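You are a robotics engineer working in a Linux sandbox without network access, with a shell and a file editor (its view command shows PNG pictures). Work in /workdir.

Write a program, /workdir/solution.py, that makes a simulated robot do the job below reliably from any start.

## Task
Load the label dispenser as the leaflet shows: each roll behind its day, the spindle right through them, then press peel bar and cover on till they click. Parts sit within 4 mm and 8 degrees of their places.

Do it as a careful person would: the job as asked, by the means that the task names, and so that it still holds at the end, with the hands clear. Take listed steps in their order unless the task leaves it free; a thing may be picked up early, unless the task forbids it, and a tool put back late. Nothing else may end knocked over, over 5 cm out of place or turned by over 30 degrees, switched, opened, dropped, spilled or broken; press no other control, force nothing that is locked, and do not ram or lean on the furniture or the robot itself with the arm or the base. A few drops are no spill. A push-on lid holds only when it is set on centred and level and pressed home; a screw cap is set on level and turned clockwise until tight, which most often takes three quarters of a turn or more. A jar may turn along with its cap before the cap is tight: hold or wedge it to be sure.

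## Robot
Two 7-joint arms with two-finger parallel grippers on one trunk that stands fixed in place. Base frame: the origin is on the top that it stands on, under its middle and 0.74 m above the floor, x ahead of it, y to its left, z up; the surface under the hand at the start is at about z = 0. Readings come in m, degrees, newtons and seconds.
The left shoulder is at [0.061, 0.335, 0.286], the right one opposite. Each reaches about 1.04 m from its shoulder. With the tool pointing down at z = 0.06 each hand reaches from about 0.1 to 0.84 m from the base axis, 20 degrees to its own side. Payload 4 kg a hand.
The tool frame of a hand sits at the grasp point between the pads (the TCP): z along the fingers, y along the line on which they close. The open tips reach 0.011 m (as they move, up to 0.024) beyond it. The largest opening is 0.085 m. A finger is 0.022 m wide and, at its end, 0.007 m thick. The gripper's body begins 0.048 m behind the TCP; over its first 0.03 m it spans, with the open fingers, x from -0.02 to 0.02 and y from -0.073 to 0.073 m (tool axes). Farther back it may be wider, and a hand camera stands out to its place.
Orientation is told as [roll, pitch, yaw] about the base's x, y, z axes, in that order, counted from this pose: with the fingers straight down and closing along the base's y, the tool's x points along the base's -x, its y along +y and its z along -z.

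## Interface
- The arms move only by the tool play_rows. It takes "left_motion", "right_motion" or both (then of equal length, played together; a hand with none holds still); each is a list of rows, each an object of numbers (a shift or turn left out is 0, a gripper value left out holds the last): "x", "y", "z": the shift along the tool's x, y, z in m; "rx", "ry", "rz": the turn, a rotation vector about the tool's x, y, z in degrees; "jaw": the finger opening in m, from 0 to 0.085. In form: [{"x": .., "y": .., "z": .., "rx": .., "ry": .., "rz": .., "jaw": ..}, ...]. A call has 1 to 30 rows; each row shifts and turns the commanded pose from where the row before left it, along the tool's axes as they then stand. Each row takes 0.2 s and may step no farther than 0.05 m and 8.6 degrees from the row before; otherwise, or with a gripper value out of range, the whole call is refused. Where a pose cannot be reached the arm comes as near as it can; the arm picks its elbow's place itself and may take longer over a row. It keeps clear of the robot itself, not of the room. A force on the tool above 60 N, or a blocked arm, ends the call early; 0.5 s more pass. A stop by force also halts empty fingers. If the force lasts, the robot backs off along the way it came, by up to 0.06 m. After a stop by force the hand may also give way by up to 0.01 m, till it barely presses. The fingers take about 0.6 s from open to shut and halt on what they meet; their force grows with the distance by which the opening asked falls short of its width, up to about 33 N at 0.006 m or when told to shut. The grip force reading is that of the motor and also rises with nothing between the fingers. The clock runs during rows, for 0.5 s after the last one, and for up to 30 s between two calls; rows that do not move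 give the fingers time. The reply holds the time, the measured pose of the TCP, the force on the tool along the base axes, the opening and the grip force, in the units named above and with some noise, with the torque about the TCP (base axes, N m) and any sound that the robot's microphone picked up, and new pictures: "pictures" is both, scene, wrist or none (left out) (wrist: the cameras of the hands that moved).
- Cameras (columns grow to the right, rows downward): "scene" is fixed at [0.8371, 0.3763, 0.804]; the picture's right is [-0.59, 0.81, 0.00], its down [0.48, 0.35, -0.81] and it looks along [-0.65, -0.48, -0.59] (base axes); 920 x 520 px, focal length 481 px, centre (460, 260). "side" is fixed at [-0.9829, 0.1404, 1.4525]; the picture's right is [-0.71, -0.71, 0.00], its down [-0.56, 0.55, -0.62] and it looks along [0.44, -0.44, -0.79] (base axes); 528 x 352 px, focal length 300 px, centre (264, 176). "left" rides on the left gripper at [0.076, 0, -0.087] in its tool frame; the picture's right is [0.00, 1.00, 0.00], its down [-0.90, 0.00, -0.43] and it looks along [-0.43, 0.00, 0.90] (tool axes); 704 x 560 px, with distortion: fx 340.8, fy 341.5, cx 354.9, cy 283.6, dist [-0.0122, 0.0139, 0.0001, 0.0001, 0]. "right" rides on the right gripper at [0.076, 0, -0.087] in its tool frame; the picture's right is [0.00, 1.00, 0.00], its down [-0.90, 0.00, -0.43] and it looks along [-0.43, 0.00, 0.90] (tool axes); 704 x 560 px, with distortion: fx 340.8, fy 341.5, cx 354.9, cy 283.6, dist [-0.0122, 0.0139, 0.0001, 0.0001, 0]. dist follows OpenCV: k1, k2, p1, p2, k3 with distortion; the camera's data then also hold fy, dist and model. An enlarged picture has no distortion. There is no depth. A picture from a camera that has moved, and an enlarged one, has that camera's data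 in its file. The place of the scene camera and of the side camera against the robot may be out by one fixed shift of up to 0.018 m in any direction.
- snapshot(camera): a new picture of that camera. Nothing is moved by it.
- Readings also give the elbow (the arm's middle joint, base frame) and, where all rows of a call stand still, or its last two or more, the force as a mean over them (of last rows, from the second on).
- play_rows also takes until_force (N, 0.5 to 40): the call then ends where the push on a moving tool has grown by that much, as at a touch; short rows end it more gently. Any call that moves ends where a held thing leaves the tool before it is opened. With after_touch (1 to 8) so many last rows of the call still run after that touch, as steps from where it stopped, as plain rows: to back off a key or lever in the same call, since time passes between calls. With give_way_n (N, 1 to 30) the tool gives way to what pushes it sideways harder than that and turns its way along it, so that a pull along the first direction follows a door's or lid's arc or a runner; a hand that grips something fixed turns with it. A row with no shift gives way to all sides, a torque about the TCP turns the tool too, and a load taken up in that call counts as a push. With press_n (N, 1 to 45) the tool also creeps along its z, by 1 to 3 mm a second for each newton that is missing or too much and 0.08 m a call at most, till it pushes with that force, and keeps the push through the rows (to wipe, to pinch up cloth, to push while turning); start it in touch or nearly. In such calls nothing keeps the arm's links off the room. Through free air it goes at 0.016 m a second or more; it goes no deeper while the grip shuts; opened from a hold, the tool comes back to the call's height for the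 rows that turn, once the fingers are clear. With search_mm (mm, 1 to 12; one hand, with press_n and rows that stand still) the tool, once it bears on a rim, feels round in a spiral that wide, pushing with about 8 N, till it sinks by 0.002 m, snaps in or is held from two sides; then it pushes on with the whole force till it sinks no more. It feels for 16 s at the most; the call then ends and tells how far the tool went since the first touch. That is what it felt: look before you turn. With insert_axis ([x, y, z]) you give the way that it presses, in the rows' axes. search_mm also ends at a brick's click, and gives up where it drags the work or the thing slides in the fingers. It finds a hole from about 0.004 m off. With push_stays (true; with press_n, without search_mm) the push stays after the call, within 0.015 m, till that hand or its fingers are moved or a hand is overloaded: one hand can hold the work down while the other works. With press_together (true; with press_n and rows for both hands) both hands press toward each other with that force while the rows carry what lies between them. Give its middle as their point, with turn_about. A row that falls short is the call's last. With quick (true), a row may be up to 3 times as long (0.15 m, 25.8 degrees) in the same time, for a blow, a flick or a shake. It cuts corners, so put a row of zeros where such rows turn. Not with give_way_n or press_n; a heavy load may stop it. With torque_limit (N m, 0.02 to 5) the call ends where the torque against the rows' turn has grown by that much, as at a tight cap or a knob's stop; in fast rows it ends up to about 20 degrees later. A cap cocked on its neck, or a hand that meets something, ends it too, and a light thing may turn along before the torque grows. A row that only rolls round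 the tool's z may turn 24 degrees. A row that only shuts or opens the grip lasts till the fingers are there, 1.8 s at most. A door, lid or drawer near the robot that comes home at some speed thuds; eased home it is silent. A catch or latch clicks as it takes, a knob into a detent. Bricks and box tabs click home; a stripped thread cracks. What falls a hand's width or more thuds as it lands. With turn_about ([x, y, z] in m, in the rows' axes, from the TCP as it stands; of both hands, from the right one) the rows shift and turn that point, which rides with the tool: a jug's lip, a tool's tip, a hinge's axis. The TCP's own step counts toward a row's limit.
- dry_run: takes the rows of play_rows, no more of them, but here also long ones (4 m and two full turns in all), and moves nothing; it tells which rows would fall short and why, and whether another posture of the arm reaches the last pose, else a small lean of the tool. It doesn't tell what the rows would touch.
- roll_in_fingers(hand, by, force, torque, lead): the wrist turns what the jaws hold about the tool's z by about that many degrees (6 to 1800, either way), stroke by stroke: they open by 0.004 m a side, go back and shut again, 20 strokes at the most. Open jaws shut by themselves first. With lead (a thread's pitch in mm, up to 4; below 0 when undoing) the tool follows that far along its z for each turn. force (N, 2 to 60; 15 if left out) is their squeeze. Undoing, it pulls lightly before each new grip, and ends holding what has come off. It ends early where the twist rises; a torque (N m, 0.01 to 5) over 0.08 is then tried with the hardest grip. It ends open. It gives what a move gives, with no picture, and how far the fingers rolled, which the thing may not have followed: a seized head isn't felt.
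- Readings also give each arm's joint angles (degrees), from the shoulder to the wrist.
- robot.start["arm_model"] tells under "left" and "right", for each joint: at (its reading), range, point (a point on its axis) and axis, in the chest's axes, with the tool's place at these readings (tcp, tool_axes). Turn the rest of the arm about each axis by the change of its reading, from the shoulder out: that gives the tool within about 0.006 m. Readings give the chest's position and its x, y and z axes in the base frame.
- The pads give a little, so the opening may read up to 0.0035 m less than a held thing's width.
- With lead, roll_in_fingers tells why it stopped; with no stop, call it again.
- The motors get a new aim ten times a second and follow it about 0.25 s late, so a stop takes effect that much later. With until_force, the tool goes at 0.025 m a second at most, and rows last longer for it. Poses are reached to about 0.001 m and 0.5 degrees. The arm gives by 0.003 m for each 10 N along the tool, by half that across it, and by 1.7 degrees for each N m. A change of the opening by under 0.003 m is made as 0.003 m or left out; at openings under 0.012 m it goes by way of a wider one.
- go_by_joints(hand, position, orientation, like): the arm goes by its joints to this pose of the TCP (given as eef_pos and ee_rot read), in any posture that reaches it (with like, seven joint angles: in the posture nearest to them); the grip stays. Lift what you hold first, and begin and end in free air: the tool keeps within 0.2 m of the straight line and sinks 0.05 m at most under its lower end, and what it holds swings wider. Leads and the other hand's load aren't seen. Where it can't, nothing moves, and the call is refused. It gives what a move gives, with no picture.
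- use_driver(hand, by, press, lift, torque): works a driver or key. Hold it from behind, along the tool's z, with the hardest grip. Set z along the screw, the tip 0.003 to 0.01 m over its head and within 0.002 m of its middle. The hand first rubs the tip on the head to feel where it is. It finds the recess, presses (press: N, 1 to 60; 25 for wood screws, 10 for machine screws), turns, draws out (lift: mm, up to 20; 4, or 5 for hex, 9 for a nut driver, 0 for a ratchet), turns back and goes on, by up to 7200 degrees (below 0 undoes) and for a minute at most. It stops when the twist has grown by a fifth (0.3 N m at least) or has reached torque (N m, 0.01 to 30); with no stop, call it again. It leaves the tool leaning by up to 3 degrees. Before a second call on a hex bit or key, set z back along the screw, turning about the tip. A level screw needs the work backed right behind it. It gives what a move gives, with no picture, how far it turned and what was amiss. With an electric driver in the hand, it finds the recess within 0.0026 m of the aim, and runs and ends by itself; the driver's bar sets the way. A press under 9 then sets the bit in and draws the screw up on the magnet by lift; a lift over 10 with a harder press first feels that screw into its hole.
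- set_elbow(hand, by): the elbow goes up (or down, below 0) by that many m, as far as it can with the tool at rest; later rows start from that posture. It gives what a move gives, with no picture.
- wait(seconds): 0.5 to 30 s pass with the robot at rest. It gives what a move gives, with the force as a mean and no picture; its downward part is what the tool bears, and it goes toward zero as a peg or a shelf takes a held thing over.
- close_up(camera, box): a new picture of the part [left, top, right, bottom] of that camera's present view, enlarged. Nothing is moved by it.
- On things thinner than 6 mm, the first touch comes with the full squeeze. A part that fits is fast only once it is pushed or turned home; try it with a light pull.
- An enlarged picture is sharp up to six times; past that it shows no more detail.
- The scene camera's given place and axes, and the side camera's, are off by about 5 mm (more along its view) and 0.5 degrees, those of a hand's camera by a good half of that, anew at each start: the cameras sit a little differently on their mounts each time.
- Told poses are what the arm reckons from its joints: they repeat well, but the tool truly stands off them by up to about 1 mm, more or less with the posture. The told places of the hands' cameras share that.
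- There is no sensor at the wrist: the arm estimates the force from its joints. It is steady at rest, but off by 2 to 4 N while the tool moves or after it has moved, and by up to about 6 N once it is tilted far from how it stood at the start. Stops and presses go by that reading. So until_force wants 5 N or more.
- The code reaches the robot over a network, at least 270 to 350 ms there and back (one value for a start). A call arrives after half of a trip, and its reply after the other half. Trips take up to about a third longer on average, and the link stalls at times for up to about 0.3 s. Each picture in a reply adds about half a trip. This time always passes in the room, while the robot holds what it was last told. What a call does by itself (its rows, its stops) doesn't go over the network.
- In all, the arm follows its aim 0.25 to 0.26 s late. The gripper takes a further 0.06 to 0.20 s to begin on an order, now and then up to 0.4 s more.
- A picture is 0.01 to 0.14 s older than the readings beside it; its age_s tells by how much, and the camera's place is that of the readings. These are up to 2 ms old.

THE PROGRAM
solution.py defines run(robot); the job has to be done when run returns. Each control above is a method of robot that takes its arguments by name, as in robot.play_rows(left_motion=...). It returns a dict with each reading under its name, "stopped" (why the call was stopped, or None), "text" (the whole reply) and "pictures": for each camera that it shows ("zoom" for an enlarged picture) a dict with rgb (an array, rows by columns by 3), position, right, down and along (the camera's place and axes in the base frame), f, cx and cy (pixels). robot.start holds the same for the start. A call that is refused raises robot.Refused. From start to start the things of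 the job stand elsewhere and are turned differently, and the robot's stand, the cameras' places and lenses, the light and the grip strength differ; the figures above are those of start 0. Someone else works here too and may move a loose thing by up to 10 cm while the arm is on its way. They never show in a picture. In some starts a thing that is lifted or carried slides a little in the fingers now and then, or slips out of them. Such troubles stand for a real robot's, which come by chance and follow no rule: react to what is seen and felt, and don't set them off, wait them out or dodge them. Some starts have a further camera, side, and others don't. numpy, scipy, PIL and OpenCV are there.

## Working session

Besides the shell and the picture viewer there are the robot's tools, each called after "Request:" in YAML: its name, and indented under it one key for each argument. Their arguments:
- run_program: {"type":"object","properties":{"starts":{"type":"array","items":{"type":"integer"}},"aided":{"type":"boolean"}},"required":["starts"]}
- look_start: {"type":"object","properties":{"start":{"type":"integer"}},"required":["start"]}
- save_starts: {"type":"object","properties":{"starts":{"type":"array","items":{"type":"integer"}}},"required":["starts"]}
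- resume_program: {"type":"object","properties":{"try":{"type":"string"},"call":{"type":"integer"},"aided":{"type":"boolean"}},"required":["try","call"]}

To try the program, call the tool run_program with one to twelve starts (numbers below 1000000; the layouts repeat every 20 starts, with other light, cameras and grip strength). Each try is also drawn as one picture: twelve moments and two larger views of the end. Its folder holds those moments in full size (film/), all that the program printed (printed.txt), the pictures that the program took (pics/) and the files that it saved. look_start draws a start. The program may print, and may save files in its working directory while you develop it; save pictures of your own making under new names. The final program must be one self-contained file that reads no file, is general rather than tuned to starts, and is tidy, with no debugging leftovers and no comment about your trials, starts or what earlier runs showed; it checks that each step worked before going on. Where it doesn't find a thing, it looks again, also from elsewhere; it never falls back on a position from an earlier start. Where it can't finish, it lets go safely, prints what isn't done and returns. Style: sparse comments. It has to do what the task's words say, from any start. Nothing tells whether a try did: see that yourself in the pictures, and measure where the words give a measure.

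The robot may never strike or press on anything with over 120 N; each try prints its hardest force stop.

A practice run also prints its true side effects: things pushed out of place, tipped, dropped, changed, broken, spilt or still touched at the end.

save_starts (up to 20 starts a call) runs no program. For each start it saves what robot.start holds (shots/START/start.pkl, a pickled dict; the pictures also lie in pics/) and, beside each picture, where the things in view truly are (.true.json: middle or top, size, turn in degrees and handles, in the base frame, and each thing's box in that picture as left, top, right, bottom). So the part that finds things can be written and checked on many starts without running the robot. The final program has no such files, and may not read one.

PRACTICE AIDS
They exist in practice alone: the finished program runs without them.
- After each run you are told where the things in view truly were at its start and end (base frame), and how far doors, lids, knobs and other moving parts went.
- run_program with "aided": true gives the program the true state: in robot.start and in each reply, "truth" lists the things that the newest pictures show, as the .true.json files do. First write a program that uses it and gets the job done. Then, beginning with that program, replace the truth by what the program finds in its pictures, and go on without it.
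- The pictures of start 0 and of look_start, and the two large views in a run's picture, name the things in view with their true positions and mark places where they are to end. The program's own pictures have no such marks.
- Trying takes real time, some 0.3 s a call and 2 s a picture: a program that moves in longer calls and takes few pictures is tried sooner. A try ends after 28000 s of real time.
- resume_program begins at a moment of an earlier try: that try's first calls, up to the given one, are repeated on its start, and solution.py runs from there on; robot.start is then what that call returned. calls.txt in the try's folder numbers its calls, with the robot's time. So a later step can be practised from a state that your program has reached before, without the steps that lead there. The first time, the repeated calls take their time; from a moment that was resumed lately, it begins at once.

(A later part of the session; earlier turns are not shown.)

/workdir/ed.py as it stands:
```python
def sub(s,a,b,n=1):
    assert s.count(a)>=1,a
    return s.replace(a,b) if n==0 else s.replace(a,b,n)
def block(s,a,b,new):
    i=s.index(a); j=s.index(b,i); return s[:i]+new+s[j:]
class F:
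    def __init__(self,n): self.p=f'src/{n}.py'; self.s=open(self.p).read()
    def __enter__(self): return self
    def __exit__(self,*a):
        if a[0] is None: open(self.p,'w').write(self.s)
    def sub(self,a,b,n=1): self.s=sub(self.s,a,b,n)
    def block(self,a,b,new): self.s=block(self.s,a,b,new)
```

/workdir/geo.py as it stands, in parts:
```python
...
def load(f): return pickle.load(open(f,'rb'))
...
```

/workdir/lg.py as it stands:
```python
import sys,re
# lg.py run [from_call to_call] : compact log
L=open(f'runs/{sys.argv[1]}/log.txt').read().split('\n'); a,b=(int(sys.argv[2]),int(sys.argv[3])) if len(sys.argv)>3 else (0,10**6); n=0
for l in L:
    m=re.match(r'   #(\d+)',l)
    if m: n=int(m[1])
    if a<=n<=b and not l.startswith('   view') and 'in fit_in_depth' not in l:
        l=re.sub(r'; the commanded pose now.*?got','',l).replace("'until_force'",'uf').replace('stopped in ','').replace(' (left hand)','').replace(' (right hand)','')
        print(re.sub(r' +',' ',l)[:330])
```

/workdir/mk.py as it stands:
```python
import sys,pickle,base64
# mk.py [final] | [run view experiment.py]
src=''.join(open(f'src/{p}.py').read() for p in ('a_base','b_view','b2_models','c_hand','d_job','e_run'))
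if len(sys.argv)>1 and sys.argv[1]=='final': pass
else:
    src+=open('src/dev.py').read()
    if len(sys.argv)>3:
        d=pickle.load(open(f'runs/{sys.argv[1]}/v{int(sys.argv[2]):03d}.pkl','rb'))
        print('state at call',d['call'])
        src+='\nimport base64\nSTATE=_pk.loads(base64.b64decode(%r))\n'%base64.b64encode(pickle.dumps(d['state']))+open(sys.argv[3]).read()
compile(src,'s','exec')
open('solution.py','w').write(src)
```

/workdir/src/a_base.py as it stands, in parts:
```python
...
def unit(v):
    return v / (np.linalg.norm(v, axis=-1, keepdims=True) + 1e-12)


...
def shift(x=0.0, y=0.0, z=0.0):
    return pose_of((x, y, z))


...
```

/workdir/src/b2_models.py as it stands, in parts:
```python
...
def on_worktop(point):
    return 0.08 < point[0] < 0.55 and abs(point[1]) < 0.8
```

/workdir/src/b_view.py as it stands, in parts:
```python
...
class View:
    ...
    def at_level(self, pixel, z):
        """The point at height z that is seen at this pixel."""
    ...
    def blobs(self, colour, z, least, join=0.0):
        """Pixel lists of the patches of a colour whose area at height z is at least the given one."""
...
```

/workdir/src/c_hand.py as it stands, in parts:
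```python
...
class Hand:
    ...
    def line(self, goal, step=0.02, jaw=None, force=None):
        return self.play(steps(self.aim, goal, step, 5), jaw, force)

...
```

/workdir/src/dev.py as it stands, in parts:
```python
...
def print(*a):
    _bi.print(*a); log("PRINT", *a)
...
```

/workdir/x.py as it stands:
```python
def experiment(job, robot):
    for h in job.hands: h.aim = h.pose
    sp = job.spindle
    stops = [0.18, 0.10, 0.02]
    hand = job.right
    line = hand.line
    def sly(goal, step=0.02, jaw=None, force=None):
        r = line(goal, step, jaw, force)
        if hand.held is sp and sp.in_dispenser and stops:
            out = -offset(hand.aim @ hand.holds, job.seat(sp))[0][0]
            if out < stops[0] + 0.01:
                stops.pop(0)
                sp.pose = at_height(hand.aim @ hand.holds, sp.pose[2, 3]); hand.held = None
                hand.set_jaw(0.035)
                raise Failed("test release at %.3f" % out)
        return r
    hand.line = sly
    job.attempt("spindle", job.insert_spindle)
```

```bash
cd /workdir && cat src/b_view.py
```

```text
# ---------------------------------------------------------------- pictures

# Hue, saturation, brightness and chroma ranges of each colour.
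COLOURS = {
    "blue": ((195, 250), (0.33, 2), (0.10, 2), (-1, 2)),
    "yellow": ((42.5, 66), (0.47, 2), (0.22, 2), (-1, 2)),
    "red": ((-18, 13), (0.36, 2), (0.12, 2), (-1, 2)),
    "brown": ((12, 30.5), (0.22, 0.72), (0.08, 0.72), (-1, 0.40)),
    "green": ((85, 165), (0.25, 2), (0.10, 2), (-1, 2)),
    "orange": ((15, 34), (0.56, 2), (0.25, 2), (0.27, 2)),
    "black": ((-99, 999), (-1, 0.36), (-1, 0.38), (-1, 2)),
    "wood": ((29, 46), (0.16, 0.70), (0.20, 2), (-1, 2)),
}
SOFTNESS = (4.0, 0.12, 0.10, 0.08)


def likeness(rgb, colour):
    """How much each pixel is of that colour, from 0 to 1."""
    rgb = np.ascontiguousarray(rgb, np.float32)
    hue, _, value = np.moveaxis(cv2.cvtColor(rgb.reshape(1, -1, 3), cv2.COLOR_RGB2HSV).reshape(rgb.shape), -1, 0)
    chroma = value - rgb.min(-1)
    result = 1.0
    features = ((hue + 40) % 360 - 40, chroma / (value + 0.02), value, chroma)
    for feature, (low, high), soft in zip(features, COLOURS[colour], SOFTNESS):
        result = result * np.clip(np.minimum(feature - low, high - feature) / soft + 0.5, 0, 1)
    return result.astype(np.float32)


def white_balance(rgb):
    """Gains that make the commonest pale colour neutral."""
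    pixels = rgb[::4, ::4].reshape(-1, 3).astype(float)
    pixels = pixels[(pixels.min(1) > 40) & (pixels.max(1) < 235)]
    gain = np.ones(3)
    for paleness in (0.6, 0.85, 0.9):
        balanced = pixels * gain
        pale = pixels[balanced.min(1) > paleness * balanced.max(1)]
        if len(pale) > 100:
            gain = 1 / np.median(pale / pale.mean(1, keepdims=True), 0)
    return gain.astype(np.float32)


def camera_pose(picture):
    axes = np.stack([picture["right"], picture["down"], picture["along"]], 1)
    return pose_of(picture["position"], Rotation.from_matrix(axes).as_matrix())


def project(lens, camera, points):
    local = apply(inv(camera), points)
    x, y = (local[..., i] / np.maximum(local[..., 2], 1e-3) for i in (0, 1))
    if lens.get("dist") is not None:
        k1, k2, p1, p2, k3 = lens["dist"]
        r = np.minimum(x * x + y * y, 4.0)
        x, y = x * k + 2 * p1 * x * y + p2 * (r + 2 * x * x), y * k + p1 * (r + 2 * y * y) + 2 * p2 * x * y
    return np.stack([lens["f"] * x + lens["cx"], lens.get("fy", lens["f"]) * y + lens["cy"]], -1)


def sample(image, pixels):
    grid = np.clip(pixels - 0.5, -9, 9999).astype(np.float32)
    return cv2.remap(image, grid[..., 0], grid[..., 1], cv2.INTER_LINEAR)


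def tip_reach(opening):
    """How far the finger tips stand beyond the grasp point."""
    return 0.011 + 0.0133 * (1 - min(opening / 0.085, 1.0) ** 2.3)


def gripper_blocks(opening):
    """Convex pieces that enclose the gripper, in the tool's frame."""
    w, tip = opening / 2, tip_reach(opening)
    pad = box_corners((-0.011, 0.011), (w, w + 0.007), (tip, tip - 0.038))
    back = np.r_[box_corners((-0.008, 0.008), (w + 0.006, w + 0.014), (tip - 0.002,)),
                 box_corners((-0.014, 0.014), (w + 0.002, w + 0.024), (tip - 0.04,))]
    links = np.r_[box_corners((-0.016, 0.016), (w + 0.002, w + 0.034), (tip - 0.044,)),
                  box_corners((-0.02, 0.02), (0.008, 0.075), (-0.07,))]
    palm = box_corners((-0.02, 0.02), (0, 0.03), (-0.054, -0.08))
    return [block * (1, side, 1) for block in (pad, back, links, palm) for side in (-1, 1)]


def hand_points(opening):
    """Points all over the gripper, its camera and the wrist."""
    blocks = [*gripper_blocks(opening), box_corners((0.05, 0.1), (-0.025, 0.025), (-0.075, -0.115)),
              prism(circle(0.047, 8), (-0.1, -0.33))[:, ::-1]]
    return np.concatenate([np.linspace(a, b, 5) for block in blocks for a, b in combinations(block, 2)])


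class View:
    """A picture of a hand's camera."""

    def __init__(self, hand, picture):
        self.hand, self.lens = hand, picture
        self.image = picture["rgb"].astype(np.float32) * (hand.gain / 255)
        self.told = camera_pose(picture)
        self.tool = self.told @ inv(hand.bracket)
        self.clear = np.ones(self.image.shape[:2], np.float32)
        self.maps = {}
        self.hide(self.tool, hand.opening)

    @property
    def camera(self):
        return self.told @ self.hand.mount

    @property
    def eye(self):
        return self.camera[:3, 3]

    def project(self, points):
        return project(self.lens, self.camera, points)

    def hull(self, points):
        return cv2.convexHull(np.clip(self.project(points), -5000, 5000).astype(np.int32))

    def hide(self, tool, opening):
        for block in gripper_blocks(opening):
            cv2.fillConvexPoly(self.clear, self.hull(apply(tool, block)), 0)

    def scale(self, point):
        """Pixels to the metre at that point."""
        return self.lens["f"] / max(apply(inv(self.camera), point)[2], 0.02)

    def at_level(self, pixel, z):
        """The point at height z that is seen at this pixel."""
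        target = np.array(pixel, float)
        for _ in range(3):
            ray = self.camera[:3, :3] @ [*((target - (self.lens["cx"], self.lens["cy"])) / self.lens["f"]), 1]
            point = self.eye + ray * (z - self.eye[2]) / min(ray[2], -0.05)
            target += pixel - self.project(point)
        return point

    def map(self, colour):
        if colour not in self.maps:
            self.maps[colour] = likeness(cv2.GaussianBlur(self.image, (0, 0), 0.8), colour) * self.clear
        return self.maps[colour]

    def values(self, image, points):
        return sample(image, self.project(np.reshape(points, (-1, 1, 3))))[:, 0]

    def sees(self, points):
        return self.values(self.clear, points) > 0.99

    def blobs(self, colour, z, least, join=0.0):
        """Pixel lists of the patches of a colour whose area at height z is at least the given one."""
        scale = self.scale(self.at_level(np.array(self.clear.shape[::-1]) / 2, z))
        mask = (self.map(colour) > 0.5).astype(np.uint8)
        size = int(join * scale) | 1
        mask = cv2.morphologyEx(mask, cv2.MORPH_CLOSE, np.ones((size, size), np.uint8))
        count, labels, stats, _ = cv2.connectedComponentsWithStats(mask)
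        large = [i for i in np.argsort(-stats[:, 4]) if i and stats[i, 4] > least * scale ** 2]
        return [np.argwhere(labels == i)[:, ::-1] + 0.5 for i in large[:14]]

    def cross_sections(self, points, tangents, outward, offsets, along):
        centre = self.project(points)
        tangent = unit(self.project(points + 1e-4 * tangents) - centre)
        normal = tangent[:, ::-1] * (1, -1)
        normal *= np.where(((self.project(points + 1e-4 * outward) - centre) * normal).sum(1) < 0, -1, 1)[:, None]
        grid = centre[:, None] + normal[:, None] * np.atleast_2d(offsets)[..., None]
        profile = np.mean([sample(self.image, grid + k * tangent[:, None]) for k in along], 0)
        return centre, normal, profile, sample(self.clear, grid)

    def find_edges(self, points, tangents, outward, colour, reach):
        """Where a colour ends near each point: pixel, normal, and whether it was found and could be seen."""
        if colour == "steel":
            return self.find_rod(points, tangents, outward, reach)
        scale = self.scale(points.mean(0))
        pitch = max(0.5, scale * 0.00015)
        count = int(max(reach * scale, 1.5) / pitch) + 5
        offsets = np.arange(-count, count + 1) * pitch
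        centre, normal, profile, clear = self.cross_sections(points, tangents, outward, offsets,
                                                             pitch * np.array([-4, -2, 0, 2, 4]))
        like = likeness(profile, colour)
        slope = np.linalg.norm(profile[:, 6:-2] - profile[:, 2:-6], axis=2)
        inside, outside = np.maximum(like[:, :-8], like[:, 1:-7]), np.minimum(like[:, 8:], like[:, 7:-1])
        brighter = profile[:, 7:-1].min(2) - profile[:, 1:-7].min(2)
        score = np.sqrt(slope) * inside * np.maximum(1 - outside, np.clip(brighter * 6 - 0.3, 0, 1))
        rows, best = np.arange(len(points)), score.argmax(1)
        found = score[rows, best] > 0.12
        for _ in range(3):
            near = np.clip(best[:, None] + (-1, 0, 1), 0, slope.shape[1] - 1)
            best = near[rows, slope[rows[:, None], near].argmax(1)]
        found &= (best > 0) & (best < slope.shape[1] - 1)
        best = np.clip(best, 1, slope.shape[1] - 2)
        a, b, c = (slope[rows, best + k] for k in (-1, 0, 1))
        offset = offsets[best + 4] + pitch * np.clip(0.5 * (a - c) / np.minimum(a - 2 * b + c, -1e-6), -1, 1)
        visible = clear[:, count - 4:count + 5].min(1) > 0.99
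        found &= visible & (clear[rows, best + 7] > 0.99) & (clear[rows, best + 1] > 0.99)
        return centre + normal * offset[:, None], normal, found, visible

    def find_rod(self, points, tangents, outward, reach):
        """As find_edges, for the middle line of the steel rod: a streaky band with a bright line along it."""
        pitch, half = ROD_RADIUS / 20, 32
        count = int(max(reach, 2 * MM) / pitch) + half
        normals = unit(np.cross(tangents, points - self.eye))
        offsets = np.arange(-count, count + 1) * pitch
        grid = points[:, None] + normals[:, None] * offsets[:, None]
        profile = np.mean([sample(self.image, self.project(grid + k * MM * tangents[:, None]))
                           for k in range(-6, 7, 2)], 0)
        visible = sample(self.clear, self.project(grid[:, count - 26:count + 27])).min(1) > 0.99
        window = np.lib.stride_tricks.sliding_window_view(profile, 2 * half + 1, axis=1)
        pale = window.min(2)
        shine = pale[..., 22:-22].max(2) - np.maximum(pale[..., 12:22].min(2), pale[..., -22:-12].min(2))
        changes = np.minimum(np.linalg.norm(window[..., 4:] - window[..., :-4], axis=2), 0.06)
        band = changes[..., 8:-8].mean(2) - (changes[..., :7].mean(2) + changes[..., -7:].mean(2)) / 3
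        score = band * np.clip(shine / 0.06, 0, 1) * visible[:, None]
        rows, places = np.arange(len(points)), np.arange(score.shape[1])
        ends = np.array(list(product(places[::2], repeat=2)))
        lines = np.rint(np.linspace(*ends.T, len(points)).T).astype(int)
        line = lines[score[rows, lines].sum(1).argmax()]
        score *= abs(places - line[:, None]) <= 5
        weight = np.maximum(score - 0.85 * score.max(1, keepdims=True), 0) + 1e-9
        offset = weight @ offsets[half:-half] / weight.sum(1)
        normal = unit(self.project(points + 1e-4 * normals) - self.project(points))
        return self.project(points + normals * offset[:, None]), normal, score.max(1) > 0.012, visible
```

```bash
cd /workdir && cat src/b2_models.py
```

```text
# ---------------------------------------------------------------- the things

# The dispenser's frame: on the top of its base plate, x from Monday to Sunday, y away from the day strip.
DAYS = (("Monday", "blue"), ("Tuesday", "yellow"), ("Wednesday", "red"), ("Thursday", "brown"),
        ("Friday", "green"), ("Saturday", "orange"), ("Sunday", "black"))
PLATE_TOP = BOARD_TOP = 0.008
BAY_PITCH = 0.03
AXIS_Y, AXIS_Z = 0.0263, 0.0273
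STRIP_Y = -0.0522
WALL_X = 0.117
ROLL_RADIUS, CORE_RADIUS, ROLL_HALF, LABEL_HALF = 0.026, 0.0143, 0.012, 0.0107
ROD_RADIUS = 0.005


def bay_x(day):
    return (day - 3) * BAY_PITCH


def rectangle_edges(x, y, half_x, half_y):
    sides = []
    for s in (-1, 1):
        sides += [((x + s * half_x, y + t * half_y, 0), Y, s * X) for t in np.linspace(-0.6, 0.6, 4)]
        sides += [((x + t * half_x, y + s * half_y, 0), X, s * Y) for t in np.linspace(-0.7, 0.7, 5)]
    return [np.array(column) for column in zip(*sides)]


def prism(profile, xs):
    return np.array([(x, y, z) for x in xs for y, z in profile])


def circle(radius, count=24):
    angles = np.arange(count) * 2 * np.pi / count
    return radius * np.stack([np.cos(angles), np.sin(angles)], 1)


def box_distance(corners, points):
    return np.maximum(corners.min(0) - points, points - corners.max(0)).max(1).min()


def outline(corners, eye, spacing):
    """Points, tangents and outward directions along the silhouette of a convex body."""
    middle = corners.mean(0)
    sight = unit(middle - eye)
    across = unit(np.cross(sight, (0.31, 0.52, 0.13)))
    rays = (corners - eye) @ np.stack([across, np.cross(sight, across), sight], 1)
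    ring = corners[cv2.convexHull((1000 * rays[:, :2] / np.maximum(rays[:, 2:], 1e-3)).astype(np.float32),
                                  returnPoints=False)[:, 0]]
    points, tangents = [], []
    for a, b in zip(ring, np.roll(ring, -1, 0)):
        length = np.linalg.norm(np.cross(b - a, unit(a - eye)))
        count = int(length / spacing) if length > 0.03 else int(length / (1.5 * MM) + 0.3)
        points += [a + (b - a) * (k + 0.5) / count for k in range(count)]
        tangents += [unit(b - a)] * count
    points, tangents = np.array(points), np.array(tangents)
    outward = unit(np.cross(tangents, points - eye))
    return points, tangents, outward * np.sign(((points - middle) * outward).sum(1))[:, None]


class Dispenser:
    name = "dispenser"
    corners = box_corners((-0.12, 0.12), (-0.064, 0.063), (-PLATE_TOP, 0.04))
    grip = shift(0, 0.0275, 0.0215) @ TOOL_DOWN
    width = 0.06
    blocks = [box_corners((-0.117, 0.117), (-0.063, 0.063), (-PLATE_TOP, 0)),
              box_corners((-0.117, 0.117), (-0.002, 0.056), (0, 0.013)),
              *(box_corners((s * 0.106, s * WALL_X), (0, 0.053), (0, 0.055)) for s in (-1, 1))]

    def __init__(self):
        self.pose = None
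        self.empty = True

    def distance(self, points):
        return min(box_distance(block, points) for block in self.blocks)

    def edges(self, eye):
        groups = [(*rectangle_edges(bay_x(i), STRIP_Y, 0.01375, 0.0087), colour) for i, (_, colour) in enumerate(DAYS)]
        if self.empty:
            groups += [(*rectangle_edges(bay_x(i), AXIS_Y, 0.01105, 0.00755), DAYS[i][1]) for i in range(6)]
        return groups


class Part:
    """A loose part. It lies along its x axis and is gripped across it, the finger tips `depths` past that axis."""
    colour = "red"
    pose = None
    done = False
    leans = lays = (0,)
    pitches = (0, 10, -10)
    flips = (0, 180)
    reversible = True
    margin, alongs = 0.016, (0,)
    sure = 0.8
    rolled = 0
    in_dispenser = False
    bumps = ()  # where the tool stood when it met something on its way to the part

    def distance(self, points):
        return box_distance(self.corners, points)

    def lowest(self, pose):
        return apply(pose, np.r_[self.corners, self.solid])[:, 2].min()

    def lay(self, rolled):
        """Take the part as lying so many degrees round from the right way up; its frame stays upright."""
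        self.rolled = rolled
        self.solid, self.corners = (apply(turn(X, rolled), points) for points in (type(self).solid, type(self).corners))

    def roll_in_grip(self, opening):
        return self.rolled

    def plausible(self, pose, view):
        return True

    def ways_to_hold(self, pose):
        """Pairs of the part's pose, turned about its axis if it is round, and the tool's pose in that frame."""
        return [(pose @ turn(X, lean), turn(Z, flip) @ shift(-along) @ turn(Y, pitch) @ self.grip(depth))
                for lean, flip, along, pitch, depth in product(self.leans, self.flips, self.alongs, self.pitches, self.depths)]

    def grip(self, depth):
        return shift(z=tip_reach(self.width) - depth) @ TOOL_DOWN

    def way_to_take_over(self, pose, tool, degrees):
        """The same for a second hand, so many degrees round from the tool that holds the part."""
        pose = pose @ turn(Z, 180 * (pose[0, 0] > 0)) @ turn(X, degrees)
        along = (inv(pose) @ tool)[0, 3]
        return pose, shift(along - 0.055 * np.sign(along)) @ self.grip(self.depths[0])

    def postures(self, bearing):
        return [flat(0, 0, self.height, bearing + yaw) for yaw in self.doubt]

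    def edges(self, eye):
        return [(*outline(self.solid, eye, 0.005), self.colour)]


class Roll(Part):
    corners = solid = prism(circle(ROLL_RADIUS), (-ROLL_HALF, ROLL_HALF))
    area, height, width, depths = 200e-6, 0.034, 0.052, (0.012, 0.008, 0.004)
    leans = range(-32, 33, 4)
    pitches = (0, 10, -10, 20, -20)
    slack = (6, 6, 6, 0, 4, 8)

    def __init__(self, day):
        self.name, self.colour = f"{DAYS[day][0]} roll", DAYS[day][1]
        self.seat = shift(bay_x(day), AXIS_Y, AXIS_Z)

    def distance(self, points):
        return np.maximum(abs(points[:, 0]) - ROLL_HALF, np.hypot(*points[:, 1:].T) - ROLL_RADIUS).min()

    def plausible(self, pose, view):
        """In dim light only their saturation tells the orange labels from the brown ones."""
        radial = prism(circle(1, 90), (0,))
        front = radial[radial @ unit(apply(inv(pose), view.eye) * (0, 1, 1)) > 0.6]
        band = np.concatenate([ROLL_RADIUS * front + x * X for x in np.linspace(-0.008, 0.008, 9)])
        colour = np.median(view.values(view.image, apply(pose, band)), 0)
        return self.colour != ("brown" if colour.min() < 0.37 * colour.max() else "orange")

    def ways_to_hold(self, pose):
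        if not self.rolled:
            return super().ways_to_hold(pose)
        pose = pose @ turn(Z, 180 * (pose[2, 0] < 0))
        return [(pose @ turn(X, spin), turn(Y, 90) @ self.grip(depth)) for spin, depth in product(range(0, 360, 15), (0.007, 0.002))]

    def way_to_take_over(self, pose, tool, degrees):
        return pose_of(pose[:3, 3], (tool @ turn(Y, 90) @ turn(X, degrees))[:3, :3]), self.grip(self.depths[0])

    def postures(self, bearing):
        return [flat(0, 0, self.height, yaw) for yaw in range(0, 180, 15)] + [shift(z=0.016) @ turn(Y, 90)]

    def edges(self, eye):
        radial = prism(circle(1, 60), (0,))
        around = np.cross(X, radial)
        facing = (unit(eye - ROLL_RADIUS * radial) * radial).sum(1)
        parts = []
        for s in (-1, 1):
            front = facing > (0.6 if self.in_dispenser else 0.35)
            parts.append((ROLL_RADIUS * radial[front] + s * LABEL_HALF * X, around[front], s * X + 0 * around[front]))
            if s * unit(eye - s * ROLL_HALF * X)[0] > 0.2 and not self.in_dispenser:
                parts.append((ROLL_RADIUS * radial + s * ROLL_HALF * X, around, radial))
                parts.append((CORE_RADIUS * radial[::3] + s * ROLL_HALF * X, around[::3], -radial[::3]))
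        distance = np.hypot(*eye[1:])
        if distance > 2 * ROLL_RADIUS:
            for s in (-1, 1):
                angle = np.arctan2(eye[2], eye[1]) + s * np.arccos(ROLL_RADIUS / distance)
                normal = np.tile((0, np.cos(angle), np.sin(angle)), (7, 1))
                parts.append((ROLL_RADIUS * normal + np.linspace(-0.008, 0.008, 7)[:, None] * X, X + 0 * normal, normal))
        return [(*(np.concatenate(column) for column in zip(*parts)), self.colour)]


class PeelBar(Part):
    name, area, height, doubt = "peel bar", 900e-6, 0.023, (-1, 0, 1)
    width, depths, margin, alongs = 0.012, (0.0105, 0.007, 0.005, 0.003, 0.001), 0.01, (0.03,)
    lays, sure = (0, 90), 0.93
    corners = solid = np.r_[box_corners((-0.112, 0.112), (-0.006, 0.006), (-0.0045, 0.0045)),
                            box_corners((-0.112, 0.112), (-0.0032, 0.0032), (-0.007, 0.007))]
    seat = shift(0, -0.0295, 0.015)
    slack = (6, 6, 6, 0, 1, 8)

    def roll_in_grip(self, opening):
        return 0 if opening < 0.0129 else 90 if opening < 0.0144 else 45


class Cover(Part):
    """Its frame is in the middle of the handle."""
    name, area, height, doubt = "cover", 350e-6, 0.0365, (-30, -15, 0, 15, 30)
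    width, depths, margin, alongs = 0.063, (0.025, 0.022, 0.017), 0.014, (0, 0.03)
    lays = (0, 180)
    solid = np.concatenate([box_corners((-x, x), (-y, y), (-0.0065, z)) for x, y, z in
                            ((0.0246, 0.0062, 0.005), (0.0231, 0.0077, 0.005), (0.0231, 0.0062, 0.0065))])
    corners = box_corners((-0.1205, 0.1205), (-0.0315, 0.0315), (-0.0275, -0.0065))
    seat = shift(0, AXIS_Y, 0.0675)
    slack = (6, 6, 6, 0, 1, 8)

    def distance(self, points):
        return min(box_distance(self.corners, points), box_distance(self.solid, points))

    def lay(self, rolled):
        super().lay(rolled)
        self.depths, self.margin, self.alongs = (((0.002, -0.002, -0.008), 0.022, (0.05,)) if rolled
                                                 else (Cover.depths, Cover.margin, Cover.alongs))

    def plausible(self, pose, view):
        return (pose[2, 3] < 0.02) == bool(self.rolled)


class Spindle(Part):
    """Its frame is in the middle of the knob, x toward the tip."""
    name, area, height, doubt = "spindle", 250e-6, 0.021, range(0, 180, 30)
    width, depths, margin, alongs = 0.0197, (0.01, 0.007, 0.003), 0.007, (-0.004,)
    leans = range(-24, 25, 4)
    flips = (180,)
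    reversible = False
    tip = 0.243
    solid = prism(circle(0.01, 16), (-0.011, 0.011))
    corners = box_corners((-0.011, tip), (-0.01, 0.01), (-0.01, 0.01))
    seat = flat(WALL_X + 0.011, AXIS_Y, AXIS_Z, 180)
    slack = (6, 6, 6, 0, 1, 8)

    def lowest(self, pose):
        return min(pose[2, 3] - 0.01, apply(pose, self.tip * X)[2] - ROD_RADIUS)

    def edges(self, eye):
        points, tangents, outward = outline(self.solid, eye, 0.005)
        free = (points[:, 0] < 0) | (abs(points @ unit(np.cross(X, eye))) > ROD_RADIUS + MM) | (eye[0] < 0)
        line = np.arange(0.03, self.tip - 0.012, 0.008)[:, None] * X
        knob, rod = (points[free], tangents[free], outward[free], self.colour), (line, X + 0 * line, Y + 0 * line, "steel")
        return [knob] if self.in_dispenser else [knob, rod]


# ---------------------------------------------------------------- fitting the things to pictures

def match_edges(thing, pose, view, reach):
    """The thing's edge points that were found, their pixels and normals, and how many should show."""
    rows, shown = [], 0
    for points, tangents, outward, colour in thing.edges(apply(inv(pose), view.eye)):
        pixels, normals, found, visible = view.find_edges(
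            apply(pose, points), tangents @ pose[:3, :3].T, outward @ pose[:3, :3].T, colour, reach)
        rows.append((points[found], pixels[found], normals[found]))
        shown += visible.sum()
    return (*(np.concatenate(column) for column in zip(*rows)), shown)


def edge_errors(match, lens, camera, pose):
    points, pixels, normals, _ = match
    return ((project(lens, camera, apply(pose, points)) - pixels) * normals).sum(1)


def soften(errors):
    return np.sign(errors) * np.sqrt(np.log1p(errors ** 2))


def fit(thing, pose, views, slack, reaches=(3, 2, 1)):
    """Refine a pose; slack is its doubt along and about its own axes (mm, degrees).

    Returns the pose and the share of the thing's edges in view that are where it says.
    """
    slack = np.array(slack) * [MM, MM, MM, *[np.pi / 180] * 3]
    start, x = pose, np.zeros(6)
    grain = [max(0.5, view.scale(pose[:3, 3]) * 0.2 * MM) for view in views]
    cameras = [view.camera for view in views]
    for reach in reaches:
        matches = [match_edges(thing, pose, view, reach * MM) for view in views]
        if sum(len(match[0]) for match in matches) < 10:
            return pose, 0.0

        def errors(x, widen):
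            moved = start @ from_step(x * slack)
            return np.concatenate([edge_errors(match, view.lens, camera, moved) / (size * widen)
                                   for match, view, camera, size in zip(matches, views, cameras, grain)])

        x = least_squares(lambda x: np.r_[soften(errors(x, reach)), x], x, method="lm", max_nfev=70, xtol=1e-4, ftol=1e-4).x
        pose = start @ from_step(x * slack)
    return pose, (abs(errors(x, 1)) < 2).sum() / max(sum(match[3] for match in matches), 30)


def best(fits):
    return max(fits, key=lambda found: found[1], default=(None, 0.0))


def fit_in_depth(part, pose, views):
    """Fit a part to two views, from starts that the first view cannot tell apart."""
    def lowered(pose):
        return [shift(*(d * MM * unit(pose[:3, 3] - views[0].eye))) @ pose for d in (-24, -16, -8, 8, 16, 24)]

    def tilted(pose):
        axis = unit(np.cross(X, apply(inv(pose), views[0].eye)))
        return [pose @ turn(axis, degrees) for degrees in (-18, -12, -6, 6, 12, 18)]

    def slid(pose):
        return [pose @ shift(d * MM) for d in (-27, -18, -9, 9, 18, 27)]

    found, least_tilt = (None, 0.0), 1 if part.rolled == 180 else 0.04
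    for vary in (lambda pose: [pose], lowered, tilted, slid, lowered, tilted, slid):
        if found[1] < part.sure:
            fits = [fit(part, levelled(start, least_tilt), views, (6, 6, 8, 0, 5 * (least_tilt < 1), 5), (6, 4, 2, 1.5))
                    for start in vary(pose)]
            found = best([found, *(new for new in fits if part.plausible(new[0], views[0]))])
            pose = found[0] if found[1] > 0.5 else pose
    return found


def calibrate(hand, dispenser, pose, views):
    """Find how the camera sits on the hand from several views of the dispenser; gives the dispenser's pose."""
    matches = []
    for view in views:
        guesses = [guess for guess in (pose, find_dispenser(dispenser, view)[0]) if guess is not None]
        seen, quality = best(fit(dispenser, guess, [view], (10, 10, 5, 0.5, 0.5, 2), (5, 3, 2, 1)) for guess in guesses)
        if quality > 0.45 and gap(seen, pose)[0] < 0.03:
            matches.append((view, match_edges(dispenser, seen, view, 1 * MM)))
    if len(matches) < 3:
        return None
    pose = at_height(pose, PLATE_TOP)
    mount_slack = np.array([0.004] * 3 + [0.004] * 3)
    pose_slack = np.array([0.01, 0.01, 0.0005, 0, 0, 0.03])
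    view_slack = np.array([0.0003] * 3 + [0.005, 0.005, 0.001])

    def errors(x):
        mount, moved = from_step(x[:6] * mount_slack), pose @ from_step(x[6:12] * pose_slack)
        terms = [edge_errors(match, view.lens, view.told @ mount, moved @ from_step(own * view_slack)) / 0.6
                 for (view, match), own in zip(matches, x[12:].reshape(-1, 6))]
        return np.r_[np.concatenate(terms), x]

    x = least_squares(errors, np.zeros(12 + 6 * len(matches))).x
    x = least_squares(errors, x, loss="soft_l1").x
    hand.mount = from_step(x[:6] * mount_slack)
    return pose @ from_step(x[6:12] * pose_slack)


def find_dispenser(dispenser, view):
    """Search a picture for the day strip."""
    spots = [(i, view.at_level(blob.mean(0), PLATE_TOP)) for i in (0, 1, 2, 4, 5)
             for blob in view.blobs(DAYS[i][1], PLATE_TOP, 50e-6, 0.004)]
    cell = box_corners((-0.012, -0.006, 0, 0.006, 0.012), (-0.007, 0.007), (0,))
    guesses = []
    for (i, a), (j, b) in combinations(spots, 2):
        if i < j and abs(np.linalg.norm(b - a) - (j - i) * BAY_PITCH) < 0.007:
            yaw = np.degrees(np.arctan2(*(b - a)[1::-1]))
            for y in (STRIP_Y, AXIS_Y):
                pose = flat(*(a + b) / 2, yaw) @ shift(-bay_x((i + j) / 2), -y)
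                score = sum(view.values(view.map(colour), apply(pose, cell + (bay_x(k), STRIP_Y, 0))).mean()
                            for k, (_, colour) in enumerate(DAYS))
                score += sum(view.values(view.map("black"), apply(pose, cell + (bay_x(k), -0.028, 0))).mean()
                             for k in range(7)) / 4
                guesses.append((score, pose))
    fits = [fit(dispenser, pose, [view], (5, 5, 3, 0, 0, 3), (4, 3, 2, 1)) for pose in best_distinct(guesses, 1.2, 4)]
    return best(found for found in fits if view.sees(apply(found[0], cell * (8, 1, 1) + STRIP_Y * Y)).mean() > 0.5)


def best_distinct(guesses, least, count):
    """The poses of the best (score, pose) pairs, without near twins."""
    poses = []
    for score, pose in sorted(guesses, key=lambda guess: -guess[0]):
        if score > least and all(max(np.divide(gap(pose, other), (0.005, 4))) > 1 for other in poses):
            poses.append(pose)
    return poses[:count]


def silhouette_match(view, thing, posture, pixel, span):
    """Slide the thing's silhouette over the picture near a pixel; gives the score and the pose."""
    pose = pose_of(view.at_level(pixel, posture[2, 3]), posture[:3, :3])
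    scale = view.scale(pose[:3, 3])
    shrink = min(1.0, 1 / (scale * MM))
    shape = view.hull(apply(pose, thing.solid))[:, 0]
    low, high = shape.min(0) - int(0.006 * scale), shape.max(0) + int(0.006 * scale)
    if (high - low).max() > 2500:
        return 0.0, pose
    body = np.zeros((shrink * (high - low))[::-1].astype(int) + 1, np.float32)
    cv2.fillConvexPoly(body, np.round(shrink * (shape - low)).astype(np.int32), 1)
    ring = cv2.dilate(body, np.ones((9, 9))) - body
    margin = int(span * scale * shrink) + 1
    grid = np.mgrid[-margin:body.shape[0] + margin, -margin:body.shape[1] + margin].T.swapaxes(0, 1)[..., ::-1]
    crop = sample(view.map(thing.colour), low + grid / shrink)
    scores = cv2.matchTemplate(crop, body / body.sum() - ring / max(ring.sum(), 1), cv2.TM_CCORR)
    _, score, _, corner = cv2.minMaxLoc(scores)
    return score, pose_of(view.at_level(pixel + (np.array(corner) - margin) / shrink, posture[2, 3]), posture[:3, :3])


def rod_direction(view, pose):
    """Turn a knob's pose toward the rod that sticks out of it."""
    band = box_corners(np.linspace(0.025, 0.2, 36), np.linspace(-0.009, 0.009, 19), (0,))
    scores = []
    for yaw in np.arange(0, 360, 0.75):
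        pixels = view.project(apply(flat(*pose[:3, 3], yaw), band)).reshape(36, 19, 2)
        clear = sample(view.clear, pixels).min(1) > 0.99
        changes = np.diff(sample(view.image, pixels)[clear], axis=1)
        scores.append(np.linalg.norm(np.median(changes, 0), axis=1).sum() if clear.sum() > 8 else 0)
    return flat(*pose[:3, 3], 0.75 * np.argmax(scores))


def spot_part(thing, view):
    """Poses at which a picture may show the part, the likeliest first."""
    guesses = []
    for blob in view.blobs(thing.colour, 0.035, thing.area, 0.004):
        middle = view.at_level(blob.mean(0), 0.035)
        spread, axes = np.linalg.eigh(np.cov(blob.T) + 1e-6 * np.eye(2))
        length = np.sqrt(12 * spread[1]) / view.scale(middle)
        size = np.linalg.norm(np.ptp(thing.solid, axis=0))
        if 0.3 * size < length < 2.6 * size and on_worktop(middle):
            ahead = view.at_level(blob.mean(0) + 5 * axes[:, 1], 0.035) - middle
            bearing = np.degrees(np.arctan2(ahead[1], ahead[0]))
            span = 0.012 + abs(length - size) / 2
            found = [silhouette_match(view, thing, posture, blob.mean(0), span) for posture in thing.postures(bearing)]
            guesses += sorted(found, key=lambda guess: -guess[0])[:4 if isinstance(thing, Roll) else 1]
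    fits = []
    for pose in best_distinct(guesses, 0.2, 8):
        if isinstance(thing, Spindle):
            pose = rod_direction(view, pose)
        fits.append(fit(thing, pose, [view], thing.slack, (4, 3, 2, 1.5)))
    return sorted((found for found in fits if not isinstance(thing, Roll) or thing.plausible(found[0], view)),
                  key=lambda found: -found[1])


def on_worktop(point):
    return 0.08 < point[0] < 0.55 and abs(point[1]) < 0.8
```

```bash
cd /workdir && ls runs | tail -8; cat lq.py; python3 lq.py 034_start12 | head -80
```

```text
027_start9
028_start9
029_start9
030_start18
031_start18
032_start12
033_start12
034_start12
import sys,re,subprocess
# lq.py run [from to]: log without plain moves
out=subprocess.run(['python3','lg.py',*sys.argv[1:]],capture_output=True,text=True).stdout.split('\n')
for l in out:
    if l.startswith(' #') and not re.search('TOUCH|heard|stop|left the|reach|REFUSED',l): continue
    print(re.sub(r' j-?\d+( -?\d+){6}','',l).replace(' tilt',' t').replace(' yaw',' y').replace('moved ','')[:200])
fit spindle in inspect v[2]: [ 312. -318.9 17.5] y 89.19 t 0.75 q=0.93 [-1. 1.1 -0.1 0. -0.4 -0.3]
fit spindle in inspect v[2, 3]: [ 312.9 -318. 18.9] y 89.71 t -0.08 rolled 0 q=0.86
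fit spindle in grasp v[4]: [ 313.2 -317.6 18.9] y 89.68 t 0.01 q=0.78 [ 0.3 -0.4 0.1 -0. -0. -0. ]
fit spindle in grasp v[5]: [ 312.9 -318. 18.5] y 89.57 t 0.00 q=0.77 [-0.4 0.3 -0.4 0. -0. -0.1]
fit spindle in line_up v[6, 7, 8, 9]: [ 280. -285. 36.8] y 90.05 t -0.32 q=0.89 [ 2. 0.8 1.4 -0. 0.3 0.2]
fit dispenser in check_dispenser v[6, 7, 8, 9]: [256. 96.9 7.5] y -90.31 t 0.00 q=0.80 [-0.1 0.2 -0.6 0. 0. -0. ]
PRINT spindle: test release at 0.180
fit dispenser in see_dispenser v[10]: [255.9 95.2 7.6] y -90.59 t 0.00 q=0.93 [ 1.6 -0. -0.4 0. 0. -0.3]
fit spindle in grasp v[13]: [ 279.5 -210.3 9.8] y 88.90 t 7.44 q=0.94 [ 0.6 0.4 0.4 0. -0. -0.7]
 #46 t=518 r [ 283.3 -217.6 35. ] [-8.0, 7.3, -90.9] {uf: 7} F[0.4, -0.8, 1.2] w27.3 row 5: TOUCH
 #47 t=519 r [ 283.4 -217.7 35. ] [-8.0, 7.3, -90.9] {uf: 7} F[-0.4, -0.3, 2.0] w27.3 row 1: TOUCH
PRINT spindle: the fingers met something
fit dispenser in see_dispenser v[14]: [256.4 95.2 7.7] y -90.56 t 0.00 q=0.88 [ 0. 0.4 -0.3 0. 0. 0. ]
fit spindle in grasp v[17]: [ 288.5 -209.9 10.7] y 91.46 t 7.23 q=0.79 [ 0.9 0.5 0.5 0. -0. -0.7]
 #60 t=545 r [ 292.2 -217.7 35.1] [-7.8, 7.1, -88.3] {uf: 7} F[0.3, -1.6, 3.1] w26.7 row 5: TOUCH
 #61 t=546 r [ 293. -217.4 34.9] [-7.3, 7.0, -88.5] {uf: 7} F[0.9, -1.8, 4.0] w26.7 row 1: TOUCH
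PRINT spindle: the fingers met something
fit dispenser in see_dispenser v[18]: [256. 95.1 7.8] y -90.53 t 0.00 q=0.90 [ 0.1 -0.4 -0.2 0. 0. 0. ]
fit spindle in grasp v[21]: [ 299.5 -209.4 10.7] y 94.60 t 7.33 q=0.81 [ 0.8 0.3 0.7 0. -0. -0.9]
 #74 t=572 r [ 304.5 -216.5 35.1] [-7.9, 7.0, -85.0] {uf: 7} F[0.4, -1.0, 1.4] w26.4 row 5: TOUCH
 #75 t=573 r [ 304.1 -216.7 35.2] [-7.8, 7.0, -85.1] {uf: 7} F[-0.2, -0.6, -0.1] w26.4 row 1: TOUCH
PRINT spindle: the fingers met something
fit dispenser in see_dispenser v[22]: [256.1 95.2 7.7] y -90.62 t 0.00 q=0.96 [-0.1 0.1 -0.3 0. 0. -0.1]
fit spindle in grasp v[25]: [ 307.8 -208.5 10.8] y 96.93 t 7.53 q=0.90 [ 0.8 0.4 1.8 0. -0. -1. ]
 #88 t=598 r [ 312.7 -215.8 35.1] [-7.9, 7.4, -83.0] {uf: 7} F[-1.3, -0.1, 3.9] w26.4 row 5: TOUCH
 #89 t=600 r [ 314.2 -215.4 35. ] [-7.5, 7.2, -83.2] {uf: 7} F[1.0, -1.8, 3.6] w26.4 row 1: TOUCH
PRINT spindle: the fingers met something
Traceback (most recent call last):
 File "solution.py", line 1674, in run
 experiment(job, robot)
 ~~~~~~~~~~^^^^^^^^^^^^
 File "solution.py", line 1701, in experiment
 job.attempt("spindle", job.insert_spindle)
 ~~~~~~~~~~~^^^^^^^^^^^^^^^^^^^^^^^^^^^^^^^
 File "solution.py", line 1535, in attempt
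 raise Failed(what)
<run_path>.Failed: spindle

cpu 10 s
```

```bash
cd /workdir && python3 - <<'E'
import pickle,numpy as np
d=pickle.load(open('runs/025_start12/v065.pkl','rb'))
print(np.round(d['state']['clutter']*1000))
for k,v in d['truth'].items(): print(k,{a:b for a,b in v.items() if a not in('name','box','boxes')})
E
```

```text
[[ -62. -312.]
 [ -64. -313.]
 [ -71. -317.]
 [ -93. -324.]
 [-119. -331.]
 [-204. -354.]
 [-219. -358.]
 [-225. -359.]
 [-227. -357.]
 [-233. -190.]
 [-198.   13.]
 [-193.   14.]
 [-166.   14.]
 [-143.   14.]
 [-121.   12.]
 [ -78.  -14.]
 [ -60.  -31.]
 [ -60.  -43.]
 [ -60.  -68.]
 [ -60. -113.]
 [ -61. -189.]
 [ -61. -303.]
 [ 447.  -95.]
 [ 446. -182.]
 [ 445. -271.]
 [ 426. -333.]
 [ 425. -333.]
 [ 355. -334.]
 [ 329. -334.]
 [ 318. -333.]
 [ 314. -301.]
 [ 314. -129.]
 [ 315.  -73.]
 [ 425.  -76.]
 [ 444.  -78.]
 [ 446.  -82.]
 [-243.  339.]
 [-234.  370.]
 [-232.  372.]
 [-230.  372.]
 [ -95.  331.]
 [ -84.  328.]
 [ -75.  324.]
 [ -73.  323.]
 [ -72.  316.]
 [ -72.  282.]
 [ -72.  267.]
 [ -72.   90.]
 [ -72.   39.]
 [ -73.   35.]
 [ -91.   18.]
 [-128.  -10.]
 [-131.  -12.]
 [-136.  -12.]
 [-158.  -13.]
 [-186.  -12.]
 [ 206.  286.]
 [ 206.  443.]
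 [ 208.  468.]
 [ 209.  470.]
 [ 216.  471.]
 [ 240.  472.]
 [ 250.  472.]
 [ 358.  472.]
 [ 360.  471.]
 [ 362.  470.]
 [ 365.  467.]
 [ 366.  277.]
 [ 366.  261.]
 [ 365.  256.]
 [ 364.  254.]
 [ 359.  252.]
 [ 336.  251.]
 [ 259.  250.]
 [ 215.  251.]
 [ 210.  254.]
 [ 208.  255.]
 [ 207.  257.]
 [ 291.  -62.]
 [ 293.  -58.]
 [ 295.  -56.]
 [ 297.  -54.]
 [ 301.  -54.]
 [ 315.  -54.]
 [ 429.  -54.]
 [ 439.  -55.]
 [ 441.  -55.]
 [ 443.  -56.]
 [ 445.  -57.]
 [ 291.  -82.]]
label dispenser {'centre': [0.256, 0.096, 0.032], 'size': [0.234, 0.126, 0.063], 'yaw': -90.0, 'tilt': 0, 'foot_top_z': [0.0, 0.063]}
monday label roll {'centre': [0.283, 0.187, 0.036], 'size': [0.052, 0.052, 0.024], 'yaw': 0.0, 'tilt': 90, 'foot_top_z': [0.006, 0.066]}
tuesday label roll {'centre': [0.283, 0.157, 0.035], 'size': [0.052, 0.052, 0.024], 'yaw': 180.0, 'tilt': 90, 'foot_top_z': [0.009, 0.061]}
wednesday label roll {'centre': [0.283, 0.127, 0.035], 'size': [0.052, 0.052, 0.024], 'yaw': 180.0, 'tilt': 90, 'foot_top_z': [0.009, 0.061]}
thursday label roll {'centre': [0.283, 0.097, 0.036], 'size': [0.052, 0.052, 0.024], 'yaw': 0.0, 'tilt': 90, 'foot_top_z': [0.005, 0.066]}
friday label roll {'centre': [0.282, 0.067, 0.035], 'size': [0.052, 0.052, 0.024], 'yaw': 180.0, 'tilt': 90, 'foot_top_z': [0.009, 0.061]}
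saturday label roll {'centre': [0.282, 0.037, 0.036], 'size': [0.052, 0.052, 0.024], 'yaw': 0.0, 'tilt': 90, 'foot_top_z': [0.005, 0.066]}
sunday label roll {'centre': [0.282, 0.007, 0.035], 'size': [0.052, 0.052, 0.024], 'yaw': -179.0, 'tilt': 90, 'foot_top_z': [0.009, 0.061]}
roll spindle {'centre': [0.314, -0.202, 0.021], 'size': [0.02, 0.02, 0.254], 'yaw': 180.0, 'tilt': 90, 'foot_top_z': [0.009, 0.033]}
peel bar {'centre': [0.348, -0.2, 0.023], 'size': [0.224, 0.012, 0.014], 'yaw': -90.0, 'tilt': 0, 'foot_top_z': [0.016, 0.03]}
dispenser cover {'centre': [0.415, -0.2, 0.025], 'size': [0.241, 0.063, 0.034], 'yaw': -90.0, 'tilt': 0, 'foot_top_z': [0.008, 0.043]}
label dispenser leaflet {'centre': [0.582, 0.04, 0.133], 'size': [0.42, 0.193, 0.265], 'yaw': -90.0, 'tilt': 0, 'foot_top_z': [0.0, 0.265]}
parts rest {'centre': [0.373, -0.2, 0.01], 'size': [0.28, 0.16, 0.02], 'yaw': -90.0, 'tilt': 0, 'foot_top_z': [0.0, 0.02]}
roll board {'centre': [0.289, 0.36, 0.007], 'size': [0.22, 0.16, 0.013], 'yaw': -90.0, 'tilt': 0, 'foot_top_z': [0.0, 0.013]}
rinse pipe {'centre': [0.52, 0.45, -0.155], 'size': [0.34, 0.032, 0.026], 'yaw': -90.0, 'tilt': 0, 'foot_top_z': [-0.168, -0.143]}
green t-shirt {'centre': [0.392, -0.627, 0.044], 'corners': [[0.477, -0.729, 0.002], [0.455, -0.552, 0.061], [0.301, -0.556, 0.003], [0.328, -0.775, 0.007]], 'top_z': 0.144, 'own_corners': [[0.297, -0.637, 0.005], [0.402, -0.608, 0.002], [0.312, -0.757, 0.012], [0.322, -0.567, 0.001]], 'lies_open': 0.12, 'neck': [0.503, -0.66, 0.005]}
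scrap dish {'centre': [0.185, -0.11, -0.172], 'size': [0.12, 0.1, 0.025], 'yaw': -90.0, 'tilt': 0, 'foot_top_z': [-0.185, -0.16]}
pump jar {'centre': [0.19, -0.28, -0.133], 'size': [0.11, 0.11, 0.103], 'yaw': -90.0, 'tilt': 0, 'foot_top_z': [-0.185, -0.082]}
spare spray arm {'centre': [0.188, 0.45, -0.142], 'size': [0.38, 0.086, 0.078], 'yaw': -90.0, 'tilt': 0, 'foot_top_z': [-0.181, -0.103]}
work mat {'centre': [0.188, 0.45, -0.183], 'size': [0.364, 0.12, 0.004], 'yaw': -90.0, 'tilt': 0, 'foot_top_z': [-0.185, -0.181]}
jet board {'centre': [0.34, 0.555, -0.179], 'size': [0.17, 0.17, 0.011], 'yaw': -90.0, 'tilt': 0, 'foot_top_z': [-0.185, -0.174]}
wash jet {'centre': [0.284, 0.611, -0.169], 'size': [0.022, 0.022, 0.015], 'yaw': -90.0, 'tilt': 0, 'foot_top_z': [-0.177, -0.162]}
```

```bash
cd /workdir && cat > tmp/p.py <<'E'
from ed import F
with F('d_job') as f:
    f.sub('''        away, across = hand.aim[:2, 3] - self.clutter, unit(hand.aim[:3, 1] * (1, 1, 0))
        shove = shift(*np.copysign(0.016, (away @ across[:2] / (away ** 2).sum(1)).sum()) * across)
        hand.line(shift(z=0.002) @ hand.aim)
        hand.line(shove @ hand.aim, 0.002, force=8)
        part.pose = shove @ part.pose
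''','''        away, across = hand.aim[:2, 3] - self.clutter, unit(hand.aim[:3, 1] * (1, 1, 0))
        away = away[np.linalg.norm(away, axis=1) < 0.2]
        if len(away) and len(part.bumps) < 3:
            shove = shift(*np.copysign(0.016, away.mean(0) @ across[:2]) * across)
            hand.line(shift(z=0.002) @ hand.aim)
            hand.line(shove @ hand.aim, 0.002, force=8)
            part.pose = shove @ part.pose
''')
    f.sub('''        self.clutter = np.array([view.at_level(pixel, 0.008)[:2] for view in views
                                 for blob in view.blobs("wood", 0.008, 30e-4)
                                 for pixel in cv2.convexHull(blob.astype(np.float32))[:, 0]]).reshape(-1, 2)
        return views
''','''        rims = [view.at_level(pixel, BOARD_TOP)[:2] for view in views for blob in view.blobs("wood", BOARD_TOP, 30e-4)
                for pixel in cv2.convexHull(blob.astype(np.float32))[:, 0]]
        self.clutter = np.reshape([point for point in rims if on_worktop(point)], (-1, 2))
''')
E
PYTHONPATH=. python3 tmp/p.py; grep -n "survey" src/*.py; python3 mk.py 025_start12 65 x.py
```

```text
src/d_job.py:37:    def survey(self):
src/d_job.py:579:        self.survey()
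state at call 226
```

Request:
resume_program:
  try: "025_start12"
  call: 226
  aided: true

```text
start 12: the program ran to its end; ended at 633 s after 116 calls; force stops 0; side effects: none; picture: runs/035_start12/film.png
truly, at the start (base frame, m): label dispenser middle [0.274, 0.101, 0.032], turned 120.0 degrees; monday label roll middle [0.247, 0.36, 0.034], turned 0.0 degrees; tuesday label roll middle [0.333, 0.276, 0.034], turned 0.0 degrees; wednesday label roll middle [0.333, 0.444, 0.034], turned 0.0 degrees; thursday label roll middle [0.247, 0.304, 0.034], turned 0.0 degrees; friday label roll middle [0.333, 0.388, 0.034], turned 0.0 degrees; saturday label roll middle [0.247, 0.416, 0.034], turned 0.0 degrees; sunday label roll middle [0.333, 0.332, 0.034], turned 0.0 degrees; roll spindle middle [0.314, -0.202, 0.021], turned 180.0 degrees; peel bar middle [0.348, -0.2, 0.023], turned -90.0 degrees; dispenser cover middle [0.415, -0.2, 0.025], turned -90.0 degrees; label dispenser leaflet middle [0.582, 0.04, 0.133], turned -90.0 degrees; parts rest middle [0.373, -0.2, 0.01], turned -90.0 degrees; roll board middle [0.29, 0.36, 0.007], turned -90.0 degrees; rinse pipe middle [0.52, 0.45, -0.155], turned -90.0 degrees
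truly, at the end (base frame, m): label dispenser middle [0.256, 0.096, 0.032], turned -90.0 degrees; monday label roll middle [0.283, 0.187, 0.036], turned 0.0 degrees; tuesday label roll middle [0.283, 0.157, 0.035], turned 180.0 degrees; wednesday label roll middle [0.283, 0.127, 0.035], turned 180.0 degrees; thursday label roll middle [0.283, 0.096, 0.035], turned 0.0 degrees; friday label roll middle [0.282, 0.066, 0.035], turned 180.0 degrees; saturday label roll middle [0.282, 0.037, 0.036], turned 0.0 degrees; sunday label roll middle [0.282, 0.007, 0.035], turned 180.0 degrees; roll spindle middle [0.283, 0.082, 0.034], turned 180.0 degrees; peel bar middle [0.348, -0.2, 0.023], turned -90.0 degrees; dispenser cover middle [0.415, -0.2, 0.025], turned -90.0 degrees; parts rest middle [0.373, -0.2, 0.01], turned -90.0 degrees; label dispenser leaflet middle [0.582, 0.04, 0.133], turned -90.0 degrees; roll board middle [0.289, 0.36, 0.007], turned -90.0 degrees; scrap dish middle [0.185, -0.11, -0.172], turned -90.0 degrees; pump jar middle [0.19, -0.28, -0.133], turned -90.0 degrees
spindle: test release at 0.180
spindle: the fingers met something
spindle: test release at 0.100
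spindle: test release at 0.018
```

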